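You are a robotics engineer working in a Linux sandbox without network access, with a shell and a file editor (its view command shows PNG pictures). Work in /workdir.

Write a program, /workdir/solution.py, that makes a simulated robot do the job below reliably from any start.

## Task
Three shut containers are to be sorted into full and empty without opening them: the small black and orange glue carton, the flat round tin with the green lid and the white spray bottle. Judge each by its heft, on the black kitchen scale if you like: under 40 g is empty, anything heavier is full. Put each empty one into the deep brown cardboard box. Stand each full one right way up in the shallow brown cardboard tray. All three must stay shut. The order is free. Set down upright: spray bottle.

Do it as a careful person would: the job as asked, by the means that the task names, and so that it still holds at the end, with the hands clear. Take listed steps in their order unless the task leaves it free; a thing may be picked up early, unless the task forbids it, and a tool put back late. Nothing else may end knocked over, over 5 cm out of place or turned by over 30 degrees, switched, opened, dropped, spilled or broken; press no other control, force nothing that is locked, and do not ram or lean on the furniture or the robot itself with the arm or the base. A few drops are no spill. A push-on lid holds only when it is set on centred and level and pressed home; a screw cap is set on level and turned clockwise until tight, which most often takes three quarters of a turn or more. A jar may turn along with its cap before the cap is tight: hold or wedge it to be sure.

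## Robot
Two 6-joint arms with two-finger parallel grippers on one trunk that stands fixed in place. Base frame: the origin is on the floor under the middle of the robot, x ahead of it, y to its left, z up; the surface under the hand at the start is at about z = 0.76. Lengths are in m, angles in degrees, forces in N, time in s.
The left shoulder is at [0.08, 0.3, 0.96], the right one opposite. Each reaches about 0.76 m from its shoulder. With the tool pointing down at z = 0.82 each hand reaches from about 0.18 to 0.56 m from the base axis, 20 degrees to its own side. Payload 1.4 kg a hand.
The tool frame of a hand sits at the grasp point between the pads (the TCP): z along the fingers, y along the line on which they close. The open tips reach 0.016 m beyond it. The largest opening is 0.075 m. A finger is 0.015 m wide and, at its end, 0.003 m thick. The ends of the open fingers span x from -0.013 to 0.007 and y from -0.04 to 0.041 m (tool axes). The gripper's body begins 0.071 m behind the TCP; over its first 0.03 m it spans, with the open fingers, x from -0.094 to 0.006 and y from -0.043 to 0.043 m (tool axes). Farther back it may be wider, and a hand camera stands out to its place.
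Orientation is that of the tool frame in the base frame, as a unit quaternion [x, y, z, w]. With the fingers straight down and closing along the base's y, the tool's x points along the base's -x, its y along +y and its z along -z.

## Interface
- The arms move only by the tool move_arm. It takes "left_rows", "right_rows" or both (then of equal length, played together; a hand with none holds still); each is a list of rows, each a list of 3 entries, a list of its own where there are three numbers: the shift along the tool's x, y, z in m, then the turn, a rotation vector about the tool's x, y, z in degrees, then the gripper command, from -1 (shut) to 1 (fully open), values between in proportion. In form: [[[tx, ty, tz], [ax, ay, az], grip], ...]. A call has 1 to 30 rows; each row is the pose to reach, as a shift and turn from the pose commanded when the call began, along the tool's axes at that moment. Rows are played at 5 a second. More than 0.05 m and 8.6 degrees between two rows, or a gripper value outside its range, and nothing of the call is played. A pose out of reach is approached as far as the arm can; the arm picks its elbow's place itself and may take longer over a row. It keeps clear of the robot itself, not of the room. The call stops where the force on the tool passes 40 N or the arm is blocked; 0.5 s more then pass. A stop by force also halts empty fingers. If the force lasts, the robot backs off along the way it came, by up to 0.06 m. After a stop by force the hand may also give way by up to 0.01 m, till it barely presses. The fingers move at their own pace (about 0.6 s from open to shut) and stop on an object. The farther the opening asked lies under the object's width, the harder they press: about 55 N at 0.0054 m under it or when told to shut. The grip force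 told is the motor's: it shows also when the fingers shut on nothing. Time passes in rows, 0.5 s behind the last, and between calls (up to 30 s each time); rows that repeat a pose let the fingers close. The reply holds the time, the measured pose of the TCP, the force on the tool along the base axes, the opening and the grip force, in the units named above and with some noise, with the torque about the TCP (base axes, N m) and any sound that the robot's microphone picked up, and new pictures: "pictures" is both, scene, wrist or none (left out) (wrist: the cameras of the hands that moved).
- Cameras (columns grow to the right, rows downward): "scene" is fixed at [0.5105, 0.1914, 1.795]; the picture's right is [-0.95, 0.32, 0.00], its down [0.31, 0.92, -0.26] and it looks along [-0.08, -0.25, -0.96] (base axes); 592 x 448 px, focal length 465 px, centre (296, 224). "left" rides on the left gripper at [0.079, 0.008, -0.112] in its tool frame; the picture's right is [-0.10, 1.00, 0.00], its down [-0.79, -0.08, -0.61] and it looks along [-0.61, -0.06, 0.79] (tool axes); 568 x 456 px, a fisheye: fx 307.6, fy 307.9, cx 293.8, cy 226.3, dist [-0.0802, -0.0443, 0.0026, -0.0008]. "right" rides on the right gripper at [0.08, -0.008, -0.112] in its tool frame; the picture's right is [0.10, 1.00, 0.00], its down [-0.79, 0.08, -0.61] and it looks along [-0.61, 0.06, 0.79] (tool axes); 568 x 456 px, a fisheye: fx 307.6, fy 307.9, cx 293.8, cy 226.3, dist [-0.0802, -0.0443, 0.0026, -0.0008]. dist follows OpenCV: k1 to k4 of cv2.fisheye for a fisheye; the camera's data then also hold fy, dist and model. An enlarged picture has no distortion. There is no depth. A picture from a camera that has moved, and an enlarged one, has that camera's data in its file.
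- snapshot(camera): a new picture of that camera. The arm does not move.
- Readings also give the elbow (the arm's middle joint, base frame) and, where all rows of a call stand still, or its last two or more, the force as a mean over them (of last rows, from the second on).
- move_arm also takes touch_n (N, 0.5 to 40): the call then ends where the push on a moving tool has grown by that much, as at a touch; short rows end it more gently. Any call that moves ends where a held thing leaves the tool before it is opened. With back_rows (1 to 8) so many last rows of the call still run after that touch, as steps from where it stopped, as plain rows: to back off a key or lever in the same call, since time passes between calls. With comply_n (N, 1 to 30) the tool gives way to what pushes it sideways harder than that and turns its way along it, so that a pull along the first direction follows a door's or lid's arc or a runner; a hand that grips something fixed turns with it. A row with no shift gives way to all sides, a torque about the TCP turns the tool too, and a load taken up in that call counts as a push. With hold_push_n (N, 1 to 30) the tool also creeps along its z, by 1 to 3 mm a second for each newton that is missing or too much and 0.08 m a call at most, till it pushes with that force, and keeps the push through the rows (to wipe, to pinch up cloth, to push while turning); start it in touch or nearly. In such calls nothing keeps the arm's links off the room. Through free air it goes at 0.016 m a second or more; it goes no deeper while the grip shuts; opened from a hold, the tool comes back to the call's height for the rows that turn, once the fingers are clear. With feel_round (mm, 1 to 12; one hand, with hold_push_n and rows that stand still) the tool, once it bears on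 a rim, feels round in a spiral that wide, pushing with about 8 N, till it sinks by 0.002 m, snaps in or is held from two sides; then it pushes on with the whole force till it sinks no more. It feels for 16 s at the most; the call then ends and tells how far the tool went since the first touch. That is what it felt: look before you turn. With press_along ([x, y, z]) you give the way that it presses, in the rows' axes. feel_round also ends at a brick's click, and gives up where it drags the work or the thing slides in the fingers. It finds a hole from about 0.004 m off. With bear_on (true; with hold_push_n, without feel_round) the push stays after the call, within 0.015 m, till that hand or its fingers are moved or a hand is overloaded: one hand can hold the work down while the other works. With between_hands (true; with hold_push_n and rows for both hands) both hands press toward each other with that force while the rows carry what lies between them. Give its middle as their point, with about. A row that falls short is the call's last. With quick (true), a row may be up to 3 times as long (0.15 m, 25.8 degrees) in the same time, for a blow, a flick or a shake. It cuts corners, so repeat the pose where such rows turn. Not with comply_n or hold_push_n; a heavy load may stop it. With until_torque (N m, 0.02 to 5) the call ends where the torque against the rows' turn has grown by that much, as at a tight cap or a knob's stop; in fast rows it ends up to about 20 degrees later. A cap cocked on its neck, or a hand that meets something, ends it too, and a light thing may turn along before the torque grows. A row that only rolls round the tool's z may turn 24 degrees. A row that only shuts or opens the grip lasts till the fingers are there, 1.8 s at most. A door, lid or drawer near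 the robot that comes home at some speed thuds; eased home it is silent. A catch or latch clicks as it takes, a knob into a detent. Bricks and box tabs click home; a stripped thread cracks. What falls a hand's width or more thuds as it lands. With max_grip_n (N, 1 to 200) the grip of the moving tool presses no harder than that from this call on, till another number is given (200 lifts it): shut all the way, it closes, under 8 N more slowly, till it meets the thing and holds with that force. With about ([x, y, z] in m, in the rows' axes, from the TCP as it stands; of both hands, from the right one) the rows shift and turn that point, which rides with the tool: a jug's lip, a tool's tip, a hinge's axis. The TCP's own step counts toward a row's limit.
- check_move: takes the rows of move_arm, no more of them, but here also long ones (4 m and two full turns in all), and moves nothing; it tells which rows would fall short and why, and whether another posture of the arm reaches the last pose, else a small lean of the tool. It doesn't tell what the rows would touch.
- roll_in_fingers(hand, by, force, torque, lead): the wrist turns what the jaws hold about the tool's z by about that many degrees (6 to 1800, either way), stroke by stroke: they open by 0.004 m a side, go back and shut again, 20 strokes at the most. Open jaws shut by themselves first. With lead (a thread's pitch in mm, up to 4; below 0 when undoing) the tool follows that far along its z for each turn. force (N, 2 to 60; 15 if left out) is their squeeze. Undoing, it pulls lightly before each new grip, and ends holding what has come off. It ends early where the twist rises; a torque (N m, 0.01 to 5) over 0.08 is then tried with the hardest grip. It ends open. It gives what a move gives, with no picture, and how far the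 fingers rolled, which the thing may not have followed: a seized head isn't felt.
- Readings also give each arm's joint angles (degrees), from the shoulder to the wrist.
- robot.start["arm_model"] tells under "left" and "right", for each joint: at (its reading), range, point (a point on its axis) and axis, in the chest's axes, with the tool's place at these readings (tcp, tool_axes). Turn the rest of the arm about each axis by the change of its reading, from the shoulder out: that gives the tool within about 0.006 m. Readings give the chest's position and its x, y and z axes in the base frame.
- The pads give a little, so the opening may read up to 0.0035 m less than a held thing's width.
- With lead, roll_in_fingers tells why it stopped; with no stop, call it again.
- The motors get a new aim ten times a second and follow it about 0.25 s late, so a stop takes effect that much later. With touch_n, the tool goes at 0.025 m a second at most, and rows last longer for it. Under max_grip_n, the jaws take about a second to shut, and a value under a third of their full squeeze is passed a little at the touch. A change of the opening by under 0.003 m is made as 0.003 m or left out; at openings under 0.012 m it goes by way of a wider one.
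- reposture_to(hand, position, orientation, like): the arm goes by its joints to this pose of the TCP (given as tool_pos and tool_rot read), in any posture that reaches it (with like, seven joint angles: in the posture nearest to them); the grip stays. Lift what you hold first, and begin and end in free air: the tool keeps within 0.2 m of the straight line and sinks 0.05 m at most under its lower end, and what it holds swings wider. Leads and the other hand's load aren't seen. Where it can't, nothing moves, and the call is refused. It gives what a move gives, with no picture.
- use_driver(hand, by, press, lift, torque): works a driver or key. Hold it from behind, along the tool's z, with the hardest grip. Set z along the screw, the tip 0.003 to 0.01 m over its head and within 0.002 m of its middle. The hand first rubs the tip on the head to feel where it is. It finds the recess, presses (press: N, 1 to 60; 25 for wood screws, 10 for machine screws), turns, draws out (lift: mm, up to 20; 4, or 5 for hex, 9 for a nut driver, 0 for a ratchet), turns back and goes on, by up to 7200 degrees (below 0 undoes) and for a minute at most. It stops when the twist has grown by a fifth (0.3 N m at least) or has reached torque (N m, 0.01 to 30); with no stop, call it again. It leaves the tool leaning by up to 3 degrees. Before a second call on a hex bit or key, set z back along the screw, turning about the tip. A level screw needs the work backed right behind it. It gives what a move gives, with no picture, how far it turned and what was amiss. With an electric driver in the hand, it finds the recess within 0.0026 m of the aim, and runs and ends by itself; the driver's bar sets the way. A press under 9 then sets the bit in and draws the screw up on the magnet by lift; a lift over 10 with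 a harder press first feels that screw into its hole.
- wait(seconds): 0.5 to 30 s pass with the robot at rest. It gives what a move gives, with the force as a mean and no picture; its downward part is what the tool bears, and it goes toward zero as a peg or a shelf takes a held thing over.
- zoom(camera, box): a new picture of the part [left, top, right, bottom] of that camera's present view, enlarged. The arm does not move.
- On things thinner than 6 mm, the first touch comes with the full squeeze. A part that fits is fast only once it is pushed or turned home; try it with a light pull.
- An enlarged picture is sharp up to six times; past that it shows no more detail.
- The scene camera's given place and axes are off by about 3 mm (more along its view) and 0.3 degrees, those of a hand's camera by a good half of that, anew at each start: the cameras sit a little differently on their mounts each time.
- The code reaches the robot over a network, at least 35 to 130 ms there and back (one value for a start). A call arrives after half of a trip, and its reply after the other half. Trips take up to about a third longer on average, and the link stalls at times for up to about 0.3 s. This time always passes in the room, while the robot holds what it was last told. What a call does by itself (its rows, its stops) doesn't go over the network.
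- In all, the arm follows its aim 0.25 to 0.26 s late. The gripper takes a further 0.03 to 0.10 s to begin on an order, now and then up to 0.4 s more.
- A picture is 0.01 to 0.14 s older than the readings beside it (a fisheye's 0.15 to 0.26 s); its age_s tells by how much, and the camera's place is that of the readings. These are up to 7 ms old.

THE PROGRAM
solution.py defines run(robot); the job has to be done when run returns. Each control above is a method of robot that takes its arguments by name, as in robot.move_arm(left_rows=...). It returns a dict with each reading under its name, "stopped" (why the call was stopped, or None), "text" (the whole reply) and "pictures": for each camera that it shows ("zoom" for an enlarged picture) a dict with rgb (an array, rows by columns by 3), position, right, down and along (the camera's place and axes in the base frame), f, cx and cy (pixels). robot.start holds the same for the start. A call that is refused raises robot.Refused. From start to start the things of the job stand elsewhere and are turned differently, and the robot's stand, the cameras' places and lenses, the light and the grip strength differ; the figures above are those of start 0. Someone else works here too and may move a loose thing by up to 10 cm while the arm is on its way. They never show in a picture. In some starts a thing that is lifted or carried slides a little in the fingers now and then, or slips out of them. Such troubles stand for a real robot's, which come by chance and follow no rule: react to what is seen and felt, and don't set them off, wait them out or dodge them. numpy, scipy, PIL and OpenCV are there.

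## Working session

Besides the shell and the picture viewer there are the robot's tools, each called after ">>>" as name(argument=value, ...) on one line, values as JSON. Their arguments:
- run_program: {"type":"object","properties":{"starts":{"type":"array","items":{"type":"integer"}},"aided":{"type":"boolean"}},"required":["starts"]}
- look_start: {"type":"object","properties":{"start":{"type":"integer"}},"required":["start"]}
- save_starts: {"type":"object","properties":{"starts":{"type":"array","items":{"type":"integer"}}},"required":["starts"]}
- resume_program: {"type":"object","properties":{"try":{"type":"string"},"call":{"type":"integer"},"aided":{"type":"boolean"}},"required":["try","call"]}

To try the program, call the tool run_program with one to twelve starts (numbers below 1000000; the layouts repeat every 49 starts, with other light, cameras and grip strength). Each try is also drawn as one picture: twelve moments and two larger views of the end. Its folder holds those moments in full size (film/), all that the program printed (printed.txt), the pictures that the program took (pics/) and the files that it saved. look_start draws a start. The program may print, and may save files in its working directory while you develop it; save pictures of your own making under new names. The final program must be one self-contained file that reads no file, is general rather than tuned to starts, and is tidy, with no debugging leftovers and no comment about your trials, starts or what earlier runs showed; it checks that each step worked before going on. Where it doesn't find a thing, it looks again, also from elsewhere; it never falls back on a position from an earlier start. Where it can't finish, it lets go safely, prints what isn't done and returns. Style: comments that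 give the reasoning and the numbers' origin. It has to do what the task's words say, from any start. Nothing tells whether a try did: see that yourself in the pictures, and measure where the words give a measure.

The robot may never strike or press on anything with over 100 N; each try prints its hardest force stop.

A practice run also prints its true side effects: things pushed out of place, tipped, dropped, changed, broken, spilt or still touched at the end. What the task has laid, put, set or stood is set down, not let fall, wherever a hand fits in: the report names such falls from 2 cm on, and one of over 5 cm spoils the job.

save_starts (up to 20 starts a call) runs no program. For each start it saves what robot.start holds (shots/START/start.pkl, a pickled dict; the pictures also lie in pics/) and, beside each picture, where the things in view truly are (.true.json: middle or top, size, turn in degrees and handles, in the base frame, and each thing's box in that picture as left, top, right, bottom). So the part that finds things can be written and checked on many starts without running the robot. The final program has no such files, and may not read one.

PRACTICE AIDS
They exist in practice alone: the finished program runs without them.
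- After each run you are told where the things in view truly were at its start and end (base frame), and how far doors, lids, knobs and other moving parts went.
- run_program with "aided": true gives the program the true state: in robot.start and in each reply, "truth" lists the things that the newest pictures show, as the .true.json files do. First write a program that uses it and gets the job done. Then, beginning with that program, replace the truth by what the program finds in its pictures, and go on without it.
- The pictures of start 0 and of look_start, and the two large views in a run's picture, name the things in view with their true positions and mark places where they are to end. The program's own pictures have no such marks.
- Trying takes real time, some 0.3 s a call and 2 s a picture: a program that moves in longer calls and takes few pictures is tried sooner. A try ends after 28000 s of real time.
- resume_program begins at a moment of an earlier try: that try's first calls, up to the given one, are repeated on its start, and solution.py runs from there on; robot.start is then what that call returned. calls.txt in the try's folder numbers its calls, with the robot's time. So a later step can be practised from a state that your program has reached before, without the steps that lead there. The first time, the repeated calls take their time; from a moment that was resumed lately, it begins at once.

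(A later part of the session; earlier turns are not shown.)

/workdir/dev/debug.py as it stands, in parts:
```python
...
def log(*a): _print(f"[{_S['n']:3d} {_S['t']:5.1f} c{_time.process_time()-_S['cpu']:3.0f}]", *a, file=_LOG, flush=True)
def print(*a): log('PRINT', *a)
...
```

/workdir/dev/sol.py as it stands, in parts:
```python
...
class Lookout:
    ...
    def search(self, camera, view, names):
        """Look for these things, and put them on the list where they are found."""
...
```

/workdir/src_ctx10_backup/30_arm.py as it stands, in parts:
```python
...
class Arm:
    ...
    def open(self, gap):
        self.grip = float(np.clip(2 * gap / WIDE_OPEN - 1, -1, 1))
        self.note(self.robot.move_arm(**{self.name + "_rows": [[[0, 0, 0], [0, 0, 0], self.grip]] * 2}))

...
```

>>> run_program(starts=[147,148,145,149])

```text
start 147: the program ran to its end; ended at 198 s after 96 calls; force stops 0; side effects: none; picture: runs/041_start147/film.png
truly, at the start (base frame, m): glue box middle [0.405, -0.13, 0.773], turned 92.0 degrees; packing box middle [0.53, -0.27, 0.802], turned 90.0 degrees; needle tin middle [0.6, -0.1, 0.768], turned 90.0 degrees; carton lid top [0.587, 0.18, 0.764], turned -89.0 degrees; spray bottle middle [0.623, 0.0, 0.895], turned 180.0 degrees; glue box flap middle [0.407, -0.18, 0.777], turned to 90.0 degrees (shut 90.0, open 0.0); box lid middle [0.587, 0.18, 0.772], turned -89.0 degrees; kitchen scale middle [0.53, -0.52, 0.769], turned -90.0 degrees; kitchen scale tare button middle [0.444, -0.575, 0.779], slid to -0.0 (shut 0.0, open 0.002); tin lid middle [0.6, -0.1, 0.774], turned 90.0 degrees; mixing cup middle [0.7, 0.25, 0.781], turned 90.0 degrees; slotted base middle [0.72, -0.36, 0.763], turned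 94.0 degrees; glue cap middle [0.77, 0.306, 0.771], turned -144.0 degrees; spray bottle trigger middle [0.659, 0.0, 0.985], turned to -0.0 degrees (shut 0.0, open 20.0); napkin holder middle [0.765, -0.125, 0.797], turned 93.0 degrees; napkin holder middle [0.765, 0.125, 0.797], turned 88.0 degrees
truly, at the end (base frame, m): glue box middle [0.525, -0.24, 0.777], turned -90.0 degrees; packing box middle [0.53, -0.27, 0.802], turned 90.0 degrees; needle tin middle [0.6, -0.1, 0.768], turned 90.0 degrees; carton lid top [0.587, 0.18, 0.764], turned -89.0 degrees; spray bottle middle [0.623, 0.0, 0.895], turned 180.0 degrees
truly, parts that move: glue box flap turns from 90 (shut) to 0 (open) degrees: 90 at the start, 90 to 90 on the way, 90 at the end; kitchen scale tare button slides from 0 (shut) to 2 (open) mm: -0 at the start, -0 to -0 on the way, -0 at the end; spray bottle trigger turns from 0 (shut) to 20 (open) degrees: -0 at the start, -0 to -0 on the way, -0 at the end
calls 96 time 197.7 cpu 49

start 148: the program ran to its end; ended at 232 s after 101 calls; force stops 0; side effects: glue box broken; picture: runs/041_start148/film.png
truly, at the start (base frame, m): glue box middle [0.428, 0.083, 0.773], turned -32.0 degrees; packing box middle [0.427, -0.226, 0.802], turned 27.0 degrees; needle tin middle [0.55, -0.05, 0.768], turned 90.0 degrees; carton lid top [0.465, 0.319, 0.764], turned 137.0 degrees; spray bottle middle [0.614, 0.062, 0.895], turned -87.0 degrees; box lid middle [0.465, 0.319, 0.772], turned 137.0 degrees; glue box flap middle [0.385, 0.109, 0.777], turned to 90.0 degrees (shut 90.0, open 0.0); kitchen scale middle [0.48, -0.47, 0.769], turned -90.0 degrees; kitchen scale tare button middle [0.394, -0.525, 0.779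], slid to -0.0 (shut 0.0, open 0.002); mixing cup middle [0.65, 0.3, 0.781], turned 90.0 degrees; slotted base middle [0.67, -0.31, 0.763], turned 94.0 degrees; spray bottle trigger middle [0.612, 0.099, 0.985], turned to -0.0 degrees (shut 0.0, open 20.0); tin lid middle [0.55, -0.05, 0.774], turned 90.0 degrees; glue cap middle [0.72, 0.356, 0.771], turned -144.0 degrees; napkin holder middle [0.715, 0.175, 0.797], turned 88.0 degrees; engraved panel middle [0.708, -0.473, 0.761], turned 96.0 degrees
truly, at the end (base frame, m): glue box middle [0.438, -0.222, 0.777], turned 27.0 degrees; packing box middle [0.428, -0.226, 0.802], turned 27.0 degrees; needle tin middle [0.55, -0.05, 0.768], turned 90.0 degrees; carton lid top [0.465, 0.319, 0.764], turned 137.0 degrees; spray bottle middle [0.614, 0.062, 0.895], turned -87.0 degrees
truly, parts that move: glue box flap turns from 90 (shut) to 0 (open) degrees: 90 at the start, 90 to 90 on the way, 90 at the end; kitchen scale tare button slides from 0 (shut) to 2 (open) mm: -0 at the start, -0 to -0 on the way, -0 at the end; spray bottle trigger turns from 0 (shut) to 20 (open) degrees: -0 at the start, -0 to -0 on the way, -0 at the end
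calls 101 time 231.8 cpu 59

start 145: the program ran to its end; ended at 202 s after 97 calls; force stops 0; side effects: none; picture: runs/041_start145/film.png
truly, at the start (base frame, m): glue box middle [0.391, 0.017, 0.773], turned -133.0 degrees; packing box middle [0.462, -0.207, 0.802], turned -161.0 degrees; carton lid top [0.49, 0.345, 0.764], turned -84.0 degrees; spray bottle middle [0.613, 0.076, 0.895], turned -106.0 degrees; kitchen scale middle [0.48, -0.47, 0.769], turned -90.0 degrees; kitchen scale tare button middle [0.394, -0.525, 0.779], slid to -0.0 (shut 0.0, open 0.002); slotted base middle [0.67, -0.31, 0.763], turned 94.0 degrees; tin lid middle [0.55, -0.05, 0.774], turned 90.0 degrees; glue box flap middle [0.425, 0.054, 0.777], turned to 90.0 degrees (shut 90.0, open 0.0); spray bottle trigger middle [0.623, 0.112, 0.985], turned to -0.0 degrees (shut 0.0, open 20.0); engraved panel middle [0.708, -0.473, 0.761], turned 96.0 degrees; box lid middle [0.49, 0.345, 0.772], turned -84.0 degrees; napkin holder middle [0.715, -0.075, 0.797], turned 93.0 degrees; plain panel middle [0.698, -0.597, 0.761], turned 85.0 degrees
truly, at the end (base frame, m): glue box middle [0.494, -0.194, 0.777], turned -161.0 degrees; packing box middle [0.462, -0.207, 0.802], turned -161.0 degrees; needle tin middle [0.55, -0.05, 0.768], turned 90.0 degrees; carton lid top [0.49, 0.345, 0.764], turned -84.0 degrees; spray bottle middle [0.613, 0.076, 0.895], turned -106.0 degrees
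truly, parts that move: kitchen scale tare button slides from 0 (shut) to 2 (open) mm: -0 at the start, -0 to -0 on the way, -0 at the end; glue box flap turns from 90 (shut) to 0 (open) degrees: 90 at the start, 90 to 90 on the way, 90 at the end; spray bottle trigger turns from 0 (shut) to 20 (open) degrees: -0 at the start, -0 to -0 on the way, -0 at the end
calls 97 time 201.7 cpu 53

start 149: the program ran to its end; ended at 229 s after 108 calls; force stops 0; side effects: none; picture: runs/041_start149/film.png
truly, at the start (base frame, m): glue box middle [0.41, 0.055, 0.773], turned -84.0 degrees; packing box middle [0.54, -0.284, 0.802], turned -141.0 degrees; needle tin middle [0.6, -0.1, 0.768], turned 90.0 degrees; carton lid top [0.549, 0.191, 0.764], turned 99.0 degrees; spray bottle middle [0.623, 0.0, 0.895], turned 180.0 degrees; glue box flap middle [0.404, 0.105, 0.777], turned to 90.0 degrees (shut 90.0, open 0.0); box lid middle [0.549, 0.191, 0.772], turned 99.0 degrees; kitchen scale middle [0.53, -0.52, 0.769], turned -90.0 degrees; kitchen scale tare button middle [0.444, -0.575, 0.779], slid to -0.0 (shut 0.0, open 0.002); tin lid middle [0.6, -0.1, 0.774], turned 90.0 degrees; mixing cup middle [0.7, 0.25, 0.781], turned 90.0 degrees; slotted base middle [0.72, -0.36, 0.763], turned 94.0 degrees; glue cap middle [0.77, 0.306, 0.771], turned -144.0 degrees; spray bottle trigger middle [0.659, 0.0, 0.985], turned to -0.0 degrees (shut 0.0, open 20.0); napkin holder middle [0.765, -0.125, 0.797], turned 93.0 degrees; napkin holder middle [0.765, 0.125, 0.797], turned 88.0 degrees
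truly, at the end (base frame, m): glue box middle [0.566, -0.261, 0.777], turned -140.0 degrees; packing box middle [0.54, -0.284, 0.802], turned -141.0 degrees; needle tin middle [0.6, -0.1, 0.768], turned 90.0 degrees; carton lid top [0.549, 0.191, 0.764], turned 99.0 degrees; spray bottle middle [0.623, 0.0, 0.895], turned 180.0 degrees
truly, parts that move: glue box flap turns from 90 (shut) to 0 (open) degrees: 90 at the start, 90 to 90 on the way, 90 at the end; kitchen scale tare button slides from 0 (shut) to 2 (open) mm: -0 at the start, -0 to -0 on the way, -0 at the end; spray bottle trigger turns from 0 (shut) to 20 (open) degrees: -0 at the start, -0 to -0 on the way, -0 at the end
calls 108 time 228.5 cpu 59
```

```bash
cd /workdir; for s in 148 147 145 149; do echo == $s; grep -v "creep\|look [a-z]* None\|survey\|sightings" runs/041_start$s/log.txt | cut -c1-190 | sed -n '/TAKE/,$p' | if [ $s = 148 ]; then cat; else grep "TAKE\|shut\|PRINT\|LOWERED\|SOUND\|STOP"; fi; done; cat runs/041_start148/printed.txt | head; sed -n '/def shut/,/def holds/p' src/30_arm.py
```

```text
== 148
[ 35  85.5 c 34] TAKE right carton [430.8  77.4 786.4  -1.7  20. ] gap 0.075 cost 0.0 care 1 bottle skew 30
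[ 38  96.2 c 36] look right carton dpose [-1.7 -0.4 -0.3 -0.1  0.5] dthing [1.8 2.1] tray:0.69/0.67 box:0.99/0.33 bottle:0.91/0.16 carton:0.91/1.00 tin:0.73/0.56 carton[440.2  78.3 760. ]@-3
[ 39 100.4 c 36]    go right [432.6  79.5 846.4  -2.1  20. ] miss [ 0.9 -0.8  0.6  0.1 -0.1] load 0.0 heft 0.1 gap 75.0
[ 40 102.5 c 36]    go right [432.6  79.5 816.4  -2.1  20. ] miss [-0.7 -0.  -1.5  0.2  0.1] load 0.0 heft -0.2 gap 75.0
[ 41 102.5 c 39] look right carton dpose [ 0.   0.5  0.5 -0.  -0. ] dthing [ 0.4 -0.4] tray:0.78/0.45 box:0.94/0.28 bottle:0.95/0.12 carton:0.88/0.96 tin:0.35/0.36 carton[440.5  77.9 760. ]@
[ 42 106.6 c 39]    go right [433.   79.2 816.4  -2.3  20. ] miss [-0.5 -0.7  0.2 -0.1 -0. ] load 0.0 heft 0.2 gap 75.0
[ 43 108.8 c 39]    go right [433.   79.2 786.4  -2.3  20. ] miss [-0.  -0.   0.5 -0.   0.2] load 0.0 heft -0.4 gap 75.0
[ 44 113.2 c 39] SOUND heard: crack
[ 44 113.2 c 39]    shut gap 30.2 [432.   78.1 783.3  -2.3  20. ]
[ 45 115.2 c 39]    go right [432.   78.1 795.3  -2.3  20. ] miss [-1.8 -1.8 -4.9  0.  -0.4] load 0.0 heft 1.0 gap 30.2
[ 45 115.2 c 39] DELIVER scale [ 481.5 -467.4  801.3  -75.3   20. ] height 94 care 1 bottle
[ 48 123.5 c 39]       carton[ 483.7 -475.7  869.8]@-75
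[ 49 123.5 c 40] look right scale dpose [ 1.4  1.1 -0.9  0.1 -0.1] dthing [-2.9 -3.5] scale:0.97/0.74 carton:0.45/0.65 scale[ 480.8 -479.4  760. ]@-1
[ 49 123.5 c 40] SETDOWN [ 478.6 -470.8  801.3  -75.6   20. ] at [ 482.9 -466.   892.2  -75.3   19.5]
[ 51 127.3 c 40]    go right [ 478.6 -470.8  892.2  -75.6   20. ] miss [-1.   1.8 -0.4 -0.  -0.3] load 0.0 heft 1.0 gap 30.2
[ 52 130.8 c 40]    go right [ 478.6 -470.8  813.3  -75.6   20. ] miss [ 0.4 -0.8 -1.2  0.  -0.1] load 0.0 heft 0.0 gap 30.2
[ 53 132.8 c 40]    go right [ 478.6 -470.8  796.3  -75.6   20. ] miss [ 0.5  0.1 11.3  0.1  0. ] load 0.0 heft 0.0 gap 30.2
[ 53 132.8 c 40] LOWERED 6.3
[ 56 137.7 c 40]    go right [ 479.5 -470.9  868.8  -75.5   20.2] miss [-0.4  0.2 -1.  -0.1 -0.3] load 0.0 heft 0.5 gap 46.4
[ 57 137.7 c 41] look right carton dpose [-0.6 -1.2 -0.5 -0.1 -0.1] dthing [ 2.8 -5.1] scale:0.93/0.75 carton:0.73/1.00 carton[ 484.5 -484.4  778. ]@-75
[ 59 142.2 c 43] look right scale dpose [-0.7  0.7  2.2 -0.2  0.1] dthing [1.5 2. ] box:0.78/0.46 scale:0.80/0.84 carton:0.47/0.86 scale[ 482.3 -477.4  760. ]@-1
[ 61 142.2 c 43] read 6
[ 62 142.2 c 44] look right carton dpose [ 0.1  0.5 -0.1 -0.1  0. ] dthing [2.6 1.8] box:0.79/0.46 scale:0.77/0.84 carton:0.75/0.85 carton[ 487.  -482.6  778. ]@-76
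[ 62 142.2 c 44] PRINT The carton weighs 6 g.
[ 66 151.2 c 45]       scale[ 482.3 -477.4  760. ]@-1
[ 66 151.2 c 45]       carton[ 487.  -482.6  778. ]@-76
[ 66 151.2 c 45] TAKE right carton [ 478.9 -435.   804.4 -106.1   30. ] gap 0.075 cost 0.6 care 1 bottle skew -30
[ 68 156.2 c 46] LOSE carton
[ 68 156.2 c 46] PRINT Trying again: the carton isn't where it seemed to be.
[ 71 162.8 c 48] LOOKAROUND ['carton']
[ 75 174.2 c 51] TAKE right carton [ 499.2 -510.3  803.8 -104.6   40. ] gap 0.075 cost 0.0 care 1 bottle skew -30
[ 77 179.2 c 52] look right carton dpose [ 1.9 -3.5 -0.6 -0.  -0.9] dthing [-1.4 -2.1] scale:0.90/0.58 carton:0.88/0.83 carton[ 485.7 -483.6  778. ]@-77
[ 78 182.1 c 52]    go right [ 496.4 -512.9  863.8 -107.3   40. ] miss [ 0.3  1.4  0.1  0.3 -0.3] load 0.0 heft 0.6 gap 75.0
[ 79 184.3 c 52]    go right [ 496.4 -512.9  833.8 -107.3   40. ] miss [-0.9  0.2 -0.6 -0.2 -0.2] load 0.0 heft 0.5 gap 75.0
[ 80 184.3 c 53] look right carton dpose [ 0.6 -0.2 -0.3 -0.   0.1] dthing [ 0.2 -0.9] scale:0.89/0.58 carton:0.83/0.95 carton[ 485.8 -484.5  778. ]@-78
[ 81 187.0 c 53]    go right [ 496.2 -514.   833.8 -108.1   40. ] miss [-1.3  0.2  0.7  0.  -0.1] load 0.0 heft 0.3 gap 75.0
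[ 82 189.2 c 53]    go right [ 496.2 -514.   803.8 -108.1   40. ] miss [-0.2 -0.4  0.8 -0.  -0.2] load 0.0 heft 0.3 gap 75.0
[ 83 193.3 c 53]    shut gap 31.2 [ 495.4 -514.1  801.  -108.1   40.1]
[ 84 195.2 c 53]    go right [ 495.4 -514.1  813.  -108.1   40.1] miss [-0.4 -0.4 -2.5 -0.   0. ] load 0.0 heft 0.0 gap 31.2
[ 84 195.2 c 53] DELIVER box [ 485.2 -201.3  787.    27.4   40.1] height 108 care 1 bottle
[ 87 205.2 c 54]       carton[ 456.9 -214.3  870.2]@27
[ 88 205.2 c 56] look right box dpose [-0.2  3.2  1.5  0.   0.3] dthing [-1.9  0.5] tray:0.74/0.90 box:0.94/0.32 bottle:0.55/0.34 tin:0.64/0.35 carton:0.52/0.70 box[ 429.8 -228.5  760. ]@26
[ 88 205.2 c 56] SETDOWN [ 483.8 -201.6  787.    26.5   40.1] at [ 483.7 -197.3  894.8   27.3   40.1]
[ 89 209.2 c 56]    go right [ 483.8 -201.6  894.8   26.5   40.1] miss [-0.9 -0.1 -2.1 -0.2 -0.1] load 0.0 heft -0.2 gap 30.2
[ 90 213.0 c 56]    go right [ 483.8 -201.6  799.    26.5   40.1] miss [-1.2  0.5 -1.5  0.3 -0.1] load 0.0 heft -0.1 gap 30.2
[ 91 215.0 c 56]    go right [ 483.8 -201.6  782.    26.5   40.1] miss [ 1.8  0.1  5.  -0.2  0.6] load 0.0 heft 0.0 gap 30.2
[ 91 215.0 c 56] LOWERED 0.0
[ 94 219.8 c 56]    go right [ 486.  -201.3  848.1   26.4   40.7] miss [-0.1  0.1 -0.1 -0.2 -0.2] load 0.0 heft 0.3 gap 46.4
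[ 95 219.8 c 58] look right carton dpose [-0.6 -0.3 -0.4  0.1 -0. ] dthing [-1.5 -1.8] tray:0.77/0.84 box:0.80/0.46 bottle:0.68/0.11 carton:0.76/0.66 carton[ 457.3 -217.3  764. ]@28
[101 231.8 c 59]       box[ 429.8 -228.5  760. ]@26
[101 231.8 c 59]       carton[ 448.7 -220.9  764. ]@28
[101 231.8 c 59] PRINT All three are sorted.
[101 231.8 c 59] END
== 147
[ 40  82.9 c 31] TAKE right carton [ 400.9 -125.6  786.4  -58.    30. ] gap 0.075 cost 0.9 care 1 bottle skew -150
[ 49 107.1 c 35]    shut gap 33.3 [ 397.5 -123.7  783.3  -57.9   30. ]
[ 56 123.6 c 36] LOWERED 2.2
[ 65 132.8 c 41] PRINT The carton weighs 6 g.
[ 69 142.1 c 42] TAKE right carton [ 562.  -550.1  803.8    1.    40. ] gap 0.075 cost 0.0 care 1 bottle skew -150
[ 77 162.7 c 45]    shut gap 33.4 [ 565.3 -547.6  802.4    0.1   40.4]
[ 85 181.3 c 46] LOWERED 0.6
[ 96 197.7 c 49] PRINT All three are sorted.
== 145
[ 38  81.6 c 33] TAKE right carton [385.   15.3 786.4  17.1  20. ] gap 0.075 cost 0.0 care 1 bottle skew 150
[ 46 106.2 c 37]    shut gap 33.5 [383.9  14.  783.6  16.9  19.9]
[ 54 124.5 c 39] LOWERED 1.6
[ 63 133.2 c 43] PRINT The carton weighs 6 g.
[ 68 142.3 c 44] TAKE right carton [ 508.5 -488.7  803.8  -74.5   40. ] gap 0.075 cost 0.0 care 1 bottle skew 150
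[ 76 162.1 c 47]    shut gap 33.2 [ 506.1 -484.3  799.6  -74.7   39.7]
[ 88 184.8 c 50] LOWERED -2.3
[ 97 201.7 c 53] PRINT All three are sorted.
== 149
[ 40  81.7 c 32] TAKE right carton [399.   48.5 786.4  65.5  20. ] gap 0.075 cost 0.0 care 1 bottle skew 150
[ 49 107.1 c 36]    shut gap 33.2 [395.7  48.7 784.1  64.9  20.2]
[ 58 127.1 c 38] LOWERED 7.7
[ 67 136.4 c 43] PRINT The carton weighs 6 g.
[ 71 145.7 c 44] TAKE right carton [ 563.3 -516.6  803.8  -30.9   40. ] gap 0.075 cost 0.0 care 1 bottle skew 150
[ 73 151.6 c 45] PRINT Trying again: the carton isn't where it seemed to be.
[ 83 171.2 c 49] TAKE right carton [ 564.2 -478.   803.8   12.6   40. ] gap 0.075 cost 0.0 care 1 bottle skew -150
[ 91 193.2 c 54]    shut gap 33.2 [ 561.3 -479.1  802.    10.9   40. ]
[ 99 211.2 c 56] LOWERED -2.6
[108 228.5 c 59] PRINT All three are sorted.
calls 101 time 231.8 cpu 59
    def shut(self, force):
        self.grip = -1.0
        self.note(self.robot.move_arm(**{self.name + "_rows": [[[0, 0, 0], [0, 0, 0], -1]] * 4},
                                      max_grip_n=force))

    def anchor(self, joints):
        """Give an absolute command; the relative rows after it then count from a known pose."""
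        tcp, axes, _ = forward(self.side, joints)
        reply = self.robot.reposture_to(hand=self.name, position=tcp.tolist(),
                                        orientation=Rotation.from_matrix(axes).as_quat().tolist(),
                                        like=np.insert(np.degrees(joints), 2, 0).tolist())
        self.note(reply)
        self.command = joints
        return reply
```

View /workdir/runs/041_start148/film.png

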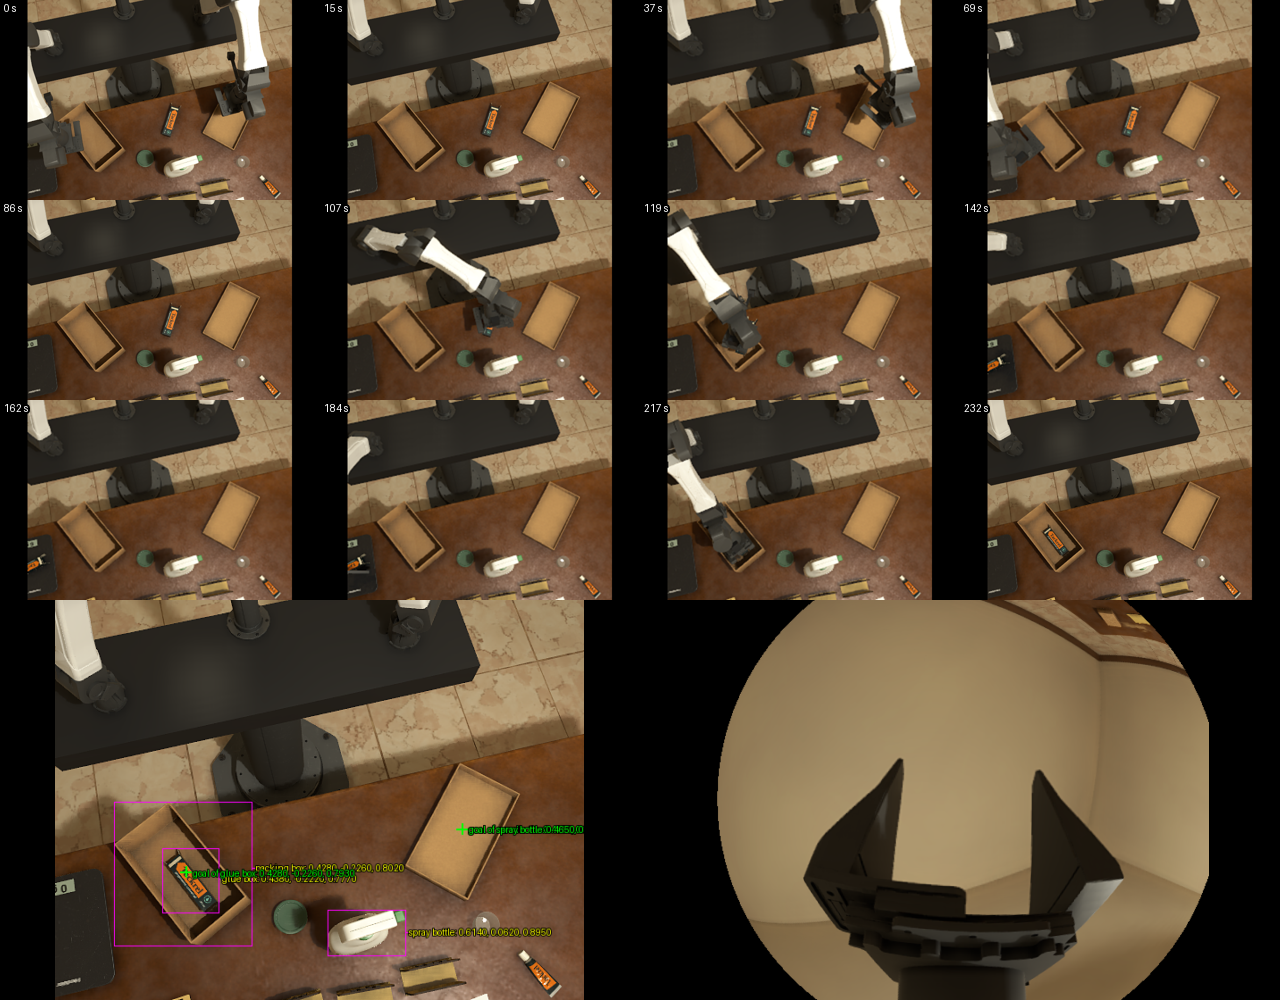

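```bash
cd /workdir; python3 - <<'EOF'
import glob,re,collections
res=collections.defaultdict(list)
for f in sorted(glob.glob('runs/0[2-4]*/log.txt')):
    cur=None
    for l in open(f):
        m=re.search(r'TAKE \w+ (\w+)',l)
        if m: cur=m[1]
        m=re.search(r'shut gap ([\d.]+)',l)
        if m and cur=='carton': res[int(f.split('start')[1].split('/')[0])].append(float(m[1]))
        if 'crack' in l: print(f,l.strip())
print(' | '.join(f"{s}: {' '.join('%.1f'%g for g in v)}" for s,v in sorted(res.items()) if min(v)<32.9))
allg=[g for v in res.values() for g in v]; print(len(res),len(allg),collections.Counter(round(g*2)/2 for g in allg).most_common())
EOF
sed -n '/    def holds/,/^$/p;/    def open/,/^$/p;/    def play/,/^$/p' src/30_arm.py; grep -n "max_grip_n" src/*.py; grep -n "shut\|max_grip" runs/041_start148/calls.txt | head -8 | cut -c1-260
```

```text
runs/041_start148/log.txt [ 44 113.2 c 39] SOUND heard: crack
2: 32.6 32.6 | 3: 32.7 32.7 | 7: 32.6 31.9 | 8: 33.0 32.7 | 10: 32.7 32.5 | 13: 33.1 32.6 32.8 33.1 32.8 | 14: 32.5 32.2 32.2 | 16: 33.0 32.8 | 24: 32.7 32.3 | 26: 32.3 31.9 | 32: 32.6 32.4 | 34: 32.6 32.6 | 35: 32.7 32.1 32.1 | 36: 32.9 32.8 | 37: 33.2 32.8 | 38: 32.4 32.7 | 39: 32.7 32.9 | 42: 32.6 32.6 | 43: 33.0 32.2 | 45: 33.0 32.5 | 46: 32.5 32.8 | 99: 32.4 32.0 32.4 32.0 | 102: 33.1 32.8 | 105: 33.5 32.8 | 112: 33.1 32.8 32.8 | 113: 33.2 32.5 | 114: 32.1 31.8 | 119: 33.0 32.8 | 120: 33.0 32.5 | 121: 32.2 31.9 32.5 32.2 | 124: 33.0 32.3 33.0 33.0 33.0 | 125: 33.3 32.7 | 133: 33.0 32.7 | 146: 32.8 32.8 | 148: 31.0 31.0 30.2 31.2 | 150: 33.3 32.8 | 152: 33.0 32.5 | 154: 33.3 32.3 | 155: 33.0 32.7
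97 234 [(33.0, 110), (33.5, 69), (32.5, 36), (32.0, 14), (31.0, 3), (36.5, 1), (30.0, 1)]
    def holds(self):
        return self.grasp is not None and not self.grasp.slipped

    def play(self, commands, strides):
        """Command a path in joint space at so many metres a row, starting and ending softly."""
        commands = np.vstack([self.command, commands])
        tcp, axes, _ = forward(self.side, commands)
        turned = norm(rotation_vector(axes[1:] @ np.swapaxes(axes[:-1], 1, 2)), axis=1)
        # 3.3 radians to the metre keep a 4 cm stride under the limit of 8.6 degrees a row.
        steps = np.maximum(norm(np.diff(tcp, axis=0), axis=1), turned / 3.3)
        way = np.r_[0, np.cumsum(steps / strides + 1e-9)]
        count = int(way[-1]) + 3
        pace = np.minimum(1, np.minimum(np.arange(1, count + 1), np.arange(count, 0, -1)) / 2.9)
        marks = np.r_[np.cumsum(pace) / pace.sum() * way[-1], way[-1]]
        stations = np.stack([np.interp(marks, way, angles) for angles in commands.T], axis=1)
        for part in np.array_split(stations, -(-len(stations) // 30)):
            origin, frame, _ = forward(self.side, self.command)
            tcp, axes, _ = forward(self.side, part)
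            rows = [[shift.tolist(), np.degrees(spin).tolist(), self.grip]
                    for shift, spin in zip((tcp - origin) @ frame, rotation_vector(frame.T @ axes))]
            reply = self.robot.move_arm(**{self.name + "_rows": rows})
            self.command = part[-1]
            self.check(reply)

    def open(self, gap):
        self.grip = float(np.clip(2 * gap / WIDE_OPEN - 1, -1, 1))
        self.note(self.robot.move_arm(**{self.name + "_rows": [[[0, 0, 0], [0, 0, 0], self.grip]] * 2}))

src/30_arm.py:304:                                      max_grip_n=force))
```

```bash
cd /workdir; cat > solution.py <<'EOF'
def run(robot):
    def grip(g, n=4, **k):
        r = robot.move_arm(right_rows=[[[0, 0, 0], [0, 0, 0], g]] * n, **k)
        heard = [l for l in r["text"].split("\n") if "heard" in l]
        return r["right_finger_gap"] * 1000, r["right_gripper_force"], r["time_s"], heard
    for f in (2, 3, 4, 5, 6, 7, 7.9, 8, 10, 12, 15, 18, 22, 26, 32):
        out = grip(-1, max_grip_n=f); print(f, "gap %.1f force %.1f t %.1f" % out[:3], out[3])
        if out[3]: break
        grip(1, 2)
EOF
sed -n '44,49p' runs/040_start148/calls.txt | cut -c1-150; sed -n '46,50p' runs/040_start147/calls.txt | cut -c1-150
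```

```text
44 108.4 s snapshot
45 112.4 s move_arm
46 114.4 s move_arm
47 119.1 s move_arm
48 120.8 s move_arm
49 125.0 s move_arm
46 103.6 s snapshot
47 107.5 s move_arm
48 109.6 s move_arm
49 113.8 s move_arm
50 115.5 s move_arm
```

>>> resume_program(try="runs/040_start148", call=46)

```text
start 148: the program ran to its end; ended at 146 s after 11 calls; force stops 0; side effects: glue box broken; glue box is still touched; picture: runs/042_start148/film.png
truly, at the start (base frame, m): glue box middle [0.428, 0.083, 0.773], turned -32.0 degrees; packing box middle [0.427, -0.226, 0.802], turned 27.0 degrees; needle tin middle [0.55, -0.05, 0.768], turned 90.0 degrees; carton lid top [0.465, 0.319, 0.764], turned 137.0 degrees; spray bottle middle [0.614, 0.062, 0.895], turned -87.0 degrees; box lid middle [0.465, 0.319, 0.772], turned 137.0 degrees; glue box flap middle [0.385, 0.109, 0.777], turned to 90.0 degrees (shut 90.0, open 0.0); kitchen scale middle [0.48, -0.47, 0.769], turned -90.0 degrees; kitchen scale tare button middle [0.394, -0.525, 0.779], slid to -0.0 (shut 0.0, open 0.002); mixing cup middle [0.65, 0.3, 0.781], turned 90.0 degrees; slotted base middle [0.67, -0.31, 0.763], turned 94.0 degrees; spray bottle trigger middle [0.612, 0.099, 0.985], turned to -0.0 degrees (shut 0.0, open 20.0); tin lid middle [0.55, -0.05, 0.774], turned 90.0 degrees; glue cap middle [0.72, 0.356, 0.771], turned -144.0 degrees; napkin holder middle [0.715, 0.175, 0.797], turned 88.0 degrees; engraved panel middle [0.708, -0.473, 0.761], turned 96.0 degrees
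truly, at the end (base frame, m): glue box middle [0.427, 0.082, 0.773], turned -32.0 degrees; packing box middle [0.427, -0.226, 0.802], turned 27.0 degrees; needle tin middle [0.55, -0.05, 0.768], turned 90.0 degrees; carton lid top [0.465, 0.319, 0.764], turned 137.0 degrees; spray bottle middle [0.614, 0.062, 0.895], turned -87.0 degrees; glue box flap middle [0.384, 0.108, 0.777], turned to 90.0 degrees (shut 90.0, open 0.0); tin lid middle [0.55, -0.05, 0.774], turned 90.0 degrees; box lid middle [0.465, 0.319, 0.772], turned 137.0 degrees; spray bottle trigger middle [0.612, 0.099, 0.985], turned to -0.0 degrees (shut 0.0, open 20.0); napkin holder middle [0.728, 0.05, 0.797], turned 86.0 degrees; napkin holder middle [0.715, 0.175, 0.797], turned 88.0 degrees; mixing cup middle [0.65, 0.3, 0.781], turned 90.0 degrees; napkin holder middle [0.715, -0.075, 0.797], turned 93.0 degrees; napkin holder middle [0.815, 0.157, 0.798], turned 86.0 degrees; napkin holder middle [0.792, -0.077, 0.797], turned 89.0 degrees; glue cap middle [0.72, 0.356, 0.771], turned -144.0 degrees
truly, parts that move: glue box flap turns from 90 (shut) to 0 (open) degrees: 90 at the start, 90 to 90 on the way, 90 at the end; kitchen scale tare button slides from 0 (shut) to 2 (open) mm: -0 at the start, -0 to -0 on the way, -0 at the end; spray bottle trigger turns from 0 (shut) to 20 (open) degrees: -0 at the start, -0 to -0 on the way, -0 at the end
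2 gap 33.6 force 3.5 t 118.5 []
3 gap 33.6 force 3.8 t 123.7 []
4 gap 33.6 force 3.4 t 129.2 []
5 gap 33.6 force 3.7 t 134.5 []
6 gap 33.6 force 4.2 t 140.0 []
7 gap 30.4 force 7.3 t 145.8 ['heard: crack']
```

>>> resume_program(try="runs/040_start147", call=48)

```text
start 147: the program ran to its end; ended at 187 s after 29 calls; force stops 0; side effects: glue box broken; glue box is still touched; picture: runs/043_start147/film.png
truly, at the start (base frame, m): glue box middle [0.405, -0.13, 0.773], turned 92.0 degrees; packing box middle [0.53, -0.27, 0.802], turned 90.0 degrees; needle tin middle [0.6, -0.1, 0.768], turned 90.0 degrees; carton lid top [0.587, 0.18, 0.764], turned -89.0 degrees; spray bottle middle [0.623, 0.0, 0.895], turned 180.0 degrees; glue box flap middle [0.407, -0.18, 0.777], turned to 90.0 degrees (shut 90.0, open 0.0); box lid middle [0.587, 0.18, 0.772], turned -89.0 degrees; kitchen scale middle [0.53, -0.52, 0.769], turned -90.0 degrees; kitchen scale tare button middle [0.444, -0.575, 0.779], slid to -0.0 (shut 0.0, open 0.002); tin lid middle [0.6, -0.1, 0.774], turned 90.0 degrees; mixing cup middle [0.7, 0.25, 0.781], turned 90.0 degrees; slotted base middle [0.72, -0.36, 0.763], turned 94.0 degrees; glue cap middle [0.77, 0.306, 0.771], turned -144.0 degrees; spray bottle trigger middle [0.659, 0.0, 0.985], turned to -0.0 degrees (shut 0.0, open 20.0); napkin holder middle [0.765, -0.125, 0.797], turned 93.0 degrees; napkin holder middle [0.765, 0.125, 0.797], turned 88.0 degrees
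truly, at the end (base frame, m): glue box middle [0.402, -0.13, 0.773], turned 92.0 degrees; packing box middle [0.53, -0.27, 0.802], turned 90.0 degrees; needle tin middle [0.6, -0.1, 0.768], turned 90.0 degrees; carton lid top [0.587, 0.18, 0.764], turned -89.0 degrees; spray bottle middle [0.623, 0.0, 0.895], turned 180.0 degrees; glue box flap middle [0.404, -0.181, 0.777], turned to 90.0 degrees (shut 90.0, open 0.0); tin lid middle [0.6, -0.1, 0.774], turned 90.0 degrees; spray bottle trigger middle [0.659, 0.0, 0.985], turned to -0.0 degrees (shut 0.0, open 20.0); box lid middle [0.587, 0.18, 0.772], turned -89.0 degrees; napkin holder middle [0.765, -0.125, 0.797], turned 93.0 degrees; napkin holder middle [0.778, 0.0, 0.797], turned 86.0 degrees; slotted base middle [0.72, -0.36, 0.763], turned 94.0 degrees; kitchen scale middle [0.53, -0.52, 0.769], turned -90.0 degrees; napkin holder middle [0.842, -0.127, 0.797], turned 89.0 degrees; napkin holder middle [0.765, 0.125, 0.797], turned 88.0 degrees
truly, parts that move: glue box flap turns from 90 (shut) to 0 (open) degrees: 90 at the start, 90 to 90 on the way, 90 at the end; kitchen scale tare button slides from 0 (shut) to 2 (open) mm: -0 at the start, -0 to -0 on the way, -0 at the end; spray bottle trigger turns from 0 (shut) to 20 (open) degrees: -0 at the start, -0 to -0 on the way, -0 at the end
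2 gap 33.6 force 3.7 t 113.8 []
3 gap 33.4 force 6.8 t 119.1 []
4 gap 33.4 force 7.9 t 124.6 []
5 gap 33.6 force 3.2 t 130.0 []
6 gap 33.6 force 3.8 t 135.5 []
7 gap 33.3 force 8.0 t 141.0 []
7.9 gap 33.3 force 9.3 t 146.3 []
8 gap 33.4 force 6.7 t 151.8 []
10 gap 33.1 force 12.3 t 157.1 []
12 gap 33.1 force 12.5 t 162.6 []
15 gap 33.1 force 11.4 t 167.9 []
18 gap 33.1 force 14.7 t 173.2 []
22 gap 32.9 force 19.4 t 178.2 []
26 gap 32.1 force 22.7 t 183.1 []
32 gap 30.0 force 28.8 t 187.0 ['heard: crack']
```

```bash
cd /workdir; sed -n '/    def check/,/^$/p;/    def follow/,/^$/p;/    def relax/,/^$/p' src/30_arm.py; grep -n "\.grip\b" src/*.py; cat > solution.py <<'EOF'
def run(robot):
    def grip(g, n=4, **k):
        r = robot.move_arm(right_rows=[[[0, 0, 0], [0, 0, 0], g]] * n, **k)
        heard = [l for l in r["text"].split("\n") if "heard" in l]
        return r["right_finger_gap"] * 1000, r["right_gripper_force"], r["time_s"], heard
    for f, gap in [(6, 32.6)] * 3 + [(6, 32.2)] * 3 + [(6, 31.8)] * 2 + [(4, 0)] * 3 + [(3, 0)] * 3 + [(5, 0)] * 3:
        out = grip(2 * gap / 75 - 1, max_grip_n=f)
        r = robot.wait(seconds=3)
        print(f, gap, "gap %.1f force %.1f t %.1f" % out[:3], out[3], "later %.1f %.1f" % (r["right_finger_gap"] * 1000, r["right_gripper_force"]), "crack" in r["text"])
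        if out[3]: break
        grip(1, 2)
EOF
```

```text
    def check(self, reply):
        """Note what a move has led to, and raise Trouble if it was stopped or the thing is gone."""
        self.note(reply)
        stopped = reply["stopped"] or ""
        # That stop halts the fingers too, so then their opening doesn't show the loss.
        slipped = self.holds() and (self.gap < self.grasp.width / 2 or "left the tool" in stopped)
        if slipped:
            self.grasp.slipped = True
        if slipped or stopped:
            self.bear(0.0 if slipped else self.load)
            self.anchor(self.joints - self.load * self.sag(self.joints))      # a stop changes the command
            raise Trouble(f"the {self.grasp.held.name} has slipped out" if slipped
                          else f"the {self.name} arm was {stopped}")

    def follow(self, path, strides, trim=0.0):
        """Follow a joint path, leading each joint by its stiction."""
        path = np.atleast_2d(path)
        self.must_reach(path)
        if self.load:
            for joints in path:
                self.creep(joints)
                if norm(forward(self.side, joints)[0] - self.tcp) > 0.03:     # twice what friction explains
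                    self.bear(self.load)
                    raise Trouble(f"the {self.grasp.held.name} has met something")
        else:
            leans = [np.zeros(6)]
            for move in np.diff(np.vstack([self.joints, path]), axis=0):
                leans.append(np.clip(leans[-1] + move / rad(0.2), -1, 1))
            self.lead = STICTION * leans[-1]
            self.play(path + STICTION * leans[1:] + trim, strides)

    def relax(self):
        """Hand the load over to what it stands on, by drawing the command back to where the hand is."""
        steps = np.linspace(self.command, self.joints, 2 + int(self.load / 2))[1:]
        self.bear(0.0)
        for joints in steps:
            self.check(self.anchor(joints))

src/30_arm.py:116:        self.grip = 1.0
src/30_arm.py:228:            rows = [[shift.tolist(), np.degrees(spin).tolist(), self.grip]
src/30_arm.py:298:        self.grip = float(np.clip(2 * gap / WIDE_OPEN - 1, -1, 1))
src/30_arm.py:299:        self.note(self.robot.move_arm(**{self.name + "_rows": [[[0, 0, 0], [0, 0, 0], self.grip]] * 2}))
src/30_arm.py:302:        self.grip = -1.0
src/50_job.py:76:            arm.grip = 1.0
```

>>> resume_program(try="runs/041_start148", call=43)

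```text
start 148: the program ran to its end; ended at 134 s after 8 calls; force stops 0; side effects: glue box broken; picture: runs/044_start148/film.png
truly, at the start (base frame, m): glue box middle [0.428, 0.083, 0.773], turned -32.0 degrees; packing box middle [0.427, -0.226, 0.802], turned 27.0 degrees; needle tin middle [0.55, -0.05, 0.768], turned 90.0 degrees; carton lid top [0.465, 0.319, 0.764], turned 137.0 degrees; spray bottle middle [0.614, 0.062, 0.895], turned -87.0 degrees; box lid middle [0.465, 0.319, 0.772], turned 137.0 degrees; glue box flap middle [0.385, 0.109, 0.777], turned to 90.0 degrees (shut 90.0, open 0.0); kitchen scale middle [0.48, -0.47, 0.769], turned -90.0 degrees; kitchen scale tare button middle [0.394, -0.525, 0.779], slid to -0.0 (shut 0.0, open 0.002); mixing cup middle [0.65, 0.3, 0.781], turned 90.0 degrees; slotted base middle [0.67, -0.31, 0.763], turned 94.0 degrees; spray bottle trigger middle [0.612, 0.099, 0.985], turned to -0.0 degrees (shut 0.0, open 20.0); tin lid middle [0.55, -0.05, 0.774], turned 90.0 degrees; glue cap middle [0.72, 0.356, 0.771], turned -144.0 degrees; napkin holder middle [0.715, 0.175, 0.797], turned 88.0 degrees; engraved panel middle [0.708, -0.473, 0.761], turned 96.0 degrees
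truly, at the end (base frame, m): glue box middle [0.43, 0.079, 0.773], turned -2.0 degrees; packing box middle [0.427, -0.226, 0.802], turned 27.0 degrees; needle tin middle [0.55, -0.05, 0.768], turned 90.0 degrees; carton lid top [0.465, 0.319, 0.764], turned 137.0 degrees; spray bottle middle [0.614, 0.062, 0.895], turned -87.0 degrees; glue box flap middle [0.38, 0.08, 0.777], turned to 90.0 degrees (shut 90.0, open 0.0); tin lid middle [0.55, -0.05, 0.774], turned 90.0 degrees; box lid middle [0.465, 0.319, 0.772], turned 137.0 degrees; spray bottle trigger middle [0.612, 0.099, 0.985], turned to -0.0 degrees (shut 0.0, open 20.0); napkin holder middle [0.728, 0.05, 0.797], turned 86.0 degrees; napkin holder middle [0.715, 0.175, 0.797], turned 88.0 degrees; mixing cup middle [0.65, 0.3, 0.781], turned 90.0 degrees; napkin holder middle [0.715, -0.075, 0.797], turned 93.0 degrees; napkin holder middle [0.792, -0.077, 0.797], turned 89.0 degrees; glue cap middle [0.72, 0.356, 0.771], turned -144.0 degrees; napkin holder middle [0.835, 0.029, 0.798], turned 84.0 degrees
truly, parts that move: glue box flap turns from 90 (shut) to 0 (open) degrees: 90 at the start, 90 to 90 on the way, 90 at the end; kitchen scale tare button slides from 0 (shut) to 2 (open) mm: -0 at the start, -0 to -0 on the way, -0 at the end; spray bottle trigger turns from 0 (shut) to 20 (open) degrees: -0 at the start, -0 to -0 on the way, -0 at the end
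6 32.6 gap 33.6 force 3.7 t 112.7 [] later 33.6 3.7 False
6 32.6 gap 33.6 force 3.9 t 121.1 [] later 33.6 4.0 False
6 32.6 gap 32.1 force 0.0 t 130.5 ['heard: crack'] later 32.1 0.0 False
```

>>> resume_program(try="runs/040_start147", call=48)

```text
start 147: the program ran to its end; ended at 259 s after 51 calls; force stops 0; side effects: none; picture: runs/045_start147/film.png
truly, at the start (base frame, m): glue box middle [0.405, -0.13, 0.773], turned 92.0 degrees; packing box middle [0.53, -0.27, 0.802], turned 90.0 degrees; needle tin middle [0.6, -0.1, 0.768], turned 90.0 degrees; carton lid top [0.587, 0.18, 0.764], turned -89.0 degrees; spray bottle middle [0.623, 0.0, 0.895], turned 180.0 degrees; glue box flap middle [0.407, -0.18, 0.777], turned to 90.0 degrees (shut 90.0, open 0.0); box lid middle [0.587, 0.18, 0.772], turned -89.0 degrees; kitchen scale middle [0.53, -0.52, 0.769], turned -90.0 degrees; kitchen scale tare button middle [0.444, -0.575, 0.779], slid to -0.0 (shut 0.0, open 0.002); tin lid middle [0.6, -0.1, 0.774], turned 90.0 degrees; mixing cup middle [0.7, 0.25, 0.781], turned 90.0 degrees; slotted base middle [0.72, -0.36, 0.763], turned 94.0 degrees; glue cap middle [0.77, 0.306, 0.771], turned -144.0 degrees; spray bottle trigger middle [0.659, 0.0, 0.985], turned to -0.0 degrees (shut 0.0, open 20.0); napkin holder middle [0.765, -0.125, 0.797], turned 93.0 degrees; napkin holder middle [0.765, 0.125, 0.797], turned 88.0 degrees
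truly, at the end (base frame, m): glue box middle [0.401, -0.13, 0.773], turned 92.0 degrees; packing box middle [0.53, -0.27, 0.802], turned 90.0 degrees; needle tin middle [0.6, -0.1, 0.768], turned 90.0 degrees; carton lid top [0.587, 0.18, 0.764], turned -89.0 degrees; spray bottle middle [0.623, 0.0, 0.895], turned 180.0 degrees; glue box flap middle [0.404, -0.181, 0.777], turned to 90.0 degrees (shut 90.0, open 0.0); tin lid middle [0.6, -0.1, 0.774], turned 90.0 degrees; box lid middle [0.587, 0.18, 0.772], turned -89.0 degrees; napkin holder middle [0.765, -0.125, 0.797], turned 93.0 degrees; napkin holder middle [0.778, 0.0, 0.797], turned 86.0 degrees; slotted base middle [0.72, -0.36, 0.763], turned 94.0 degrees; kitchen scale middle [0.53, -0.52, 0.769], turned -90.0 degrees; napkin holder middle [0.842, -0.127, 0.797], turned 89.0 degrees; napkin holder middle [0.765, 0.125, 0.797], turned 88.0 degrees
truly, parts that move: glue box flap turns from 90 (shut) to 0 (open) degrees: 90 at the start, 90 to 90 on the way, 90 at the end; kitchen scale tare button slides from 0 (shut) to 2 (open) mm: -0 at the start, -0 to -0 on the way, -0 at the end; spray bottle trigger turns from 0 (shut) to 20 (open) degrees: -0 at the start, -0 to -0 on the way, -0 at the end
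6 32.6 gap 33.6 force 3.7 t 113.6 [] later 33.6 3.8 False
6 32.6 gap 33.6 force 4.2 t 122.0 [] later 33.6 4.2 False
6 32.6 gap 33.6 force 4.9 t 130.7 [] later 33.6 5.0 False
6 32.2 gap 33.4 force 7.7 t 139.3 [] later 33.4 8.1 False
6 32.2 gap 33.4 force 7.4 t 148.2 [] later 33.4 6.8 False
6 32.2 gap 33.4 force 7.2 t 157.4 [] later 33.4 7.1 False
6 31.8 gap 33.6 force 3.7 t 166.4 [] later 33.6 4.0 False
6 31.8 gap 33.3 force 8.6 t 175.1 [] later 33.3 8.4 False
4 0 gap 33.6 force 3.1 t 183.7 [] later 33.6 3.2 False
4 0 gap 33.4 force 7.9 t 192.5 [] later 33.4 7.8 False
4 0 gap 33.6 force 3.1 t 201.4 [] later 33.6 3.1 False
3 0 gap 33.6 force 3.0 t 210.1 [] later 33.6 3.5 False
3 0 gap 33.6 force 4.4 t 218.9 [] later 33.6 5.1 False
3 0 gap 33.4 force 6.8 t 227.8 [] later 33.4 6.4 False
5 0 gap 33.4 force 5.8 t 236.8 [] later 33.4 4.9 False
5 0 gap 33.6 force 3.2 t 245.7 [] later 33.6 4.0 False
5 0 gap 33.3 force 7.3 t 254.5 [] later 33.3 7.4 False
```

```bash
cd /workdir; cat > solution.py <<'EOF'
def run(robot):
    def grip(gap, n=4, **k):
        r = robot.move_arm(right_rows=[[[0, 0, 0], [0, 0, 0], 2 * gap / 75 - 1]] * n, **k)
        return "%.2f/%.1f%s" % (r["right_finger_gap"] * 1000, r["right_gripper_force"], " CRACK" * ("crack" in r["text"]))
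    for f in (1, 2):
        out = []
        for k in range(8):
            grip(40 + k * 0.37, 2); out.append(grip(0, max_grip_n=f))
        print("shut", f, *out)
    for f in (3, 7):
        for gap in (36, 34.6, 34.3, 34.0, 33.7, 33.4, 33.1):
            out = []
            for k in range(4):
                grip(40 + k * 0.37, 2); out.append(grip(gap, max_grip_n=f))
            print("to", gap, "limit", f, *out)
    grip(40, 2)
    r = robot.move_arm(right_rows=[[[0, 0, 0], [0, 0, 0], -1]] * 4, max_grip_n=2)
    print(r["text"][:900])
EOF
```

```text
(no output)
```

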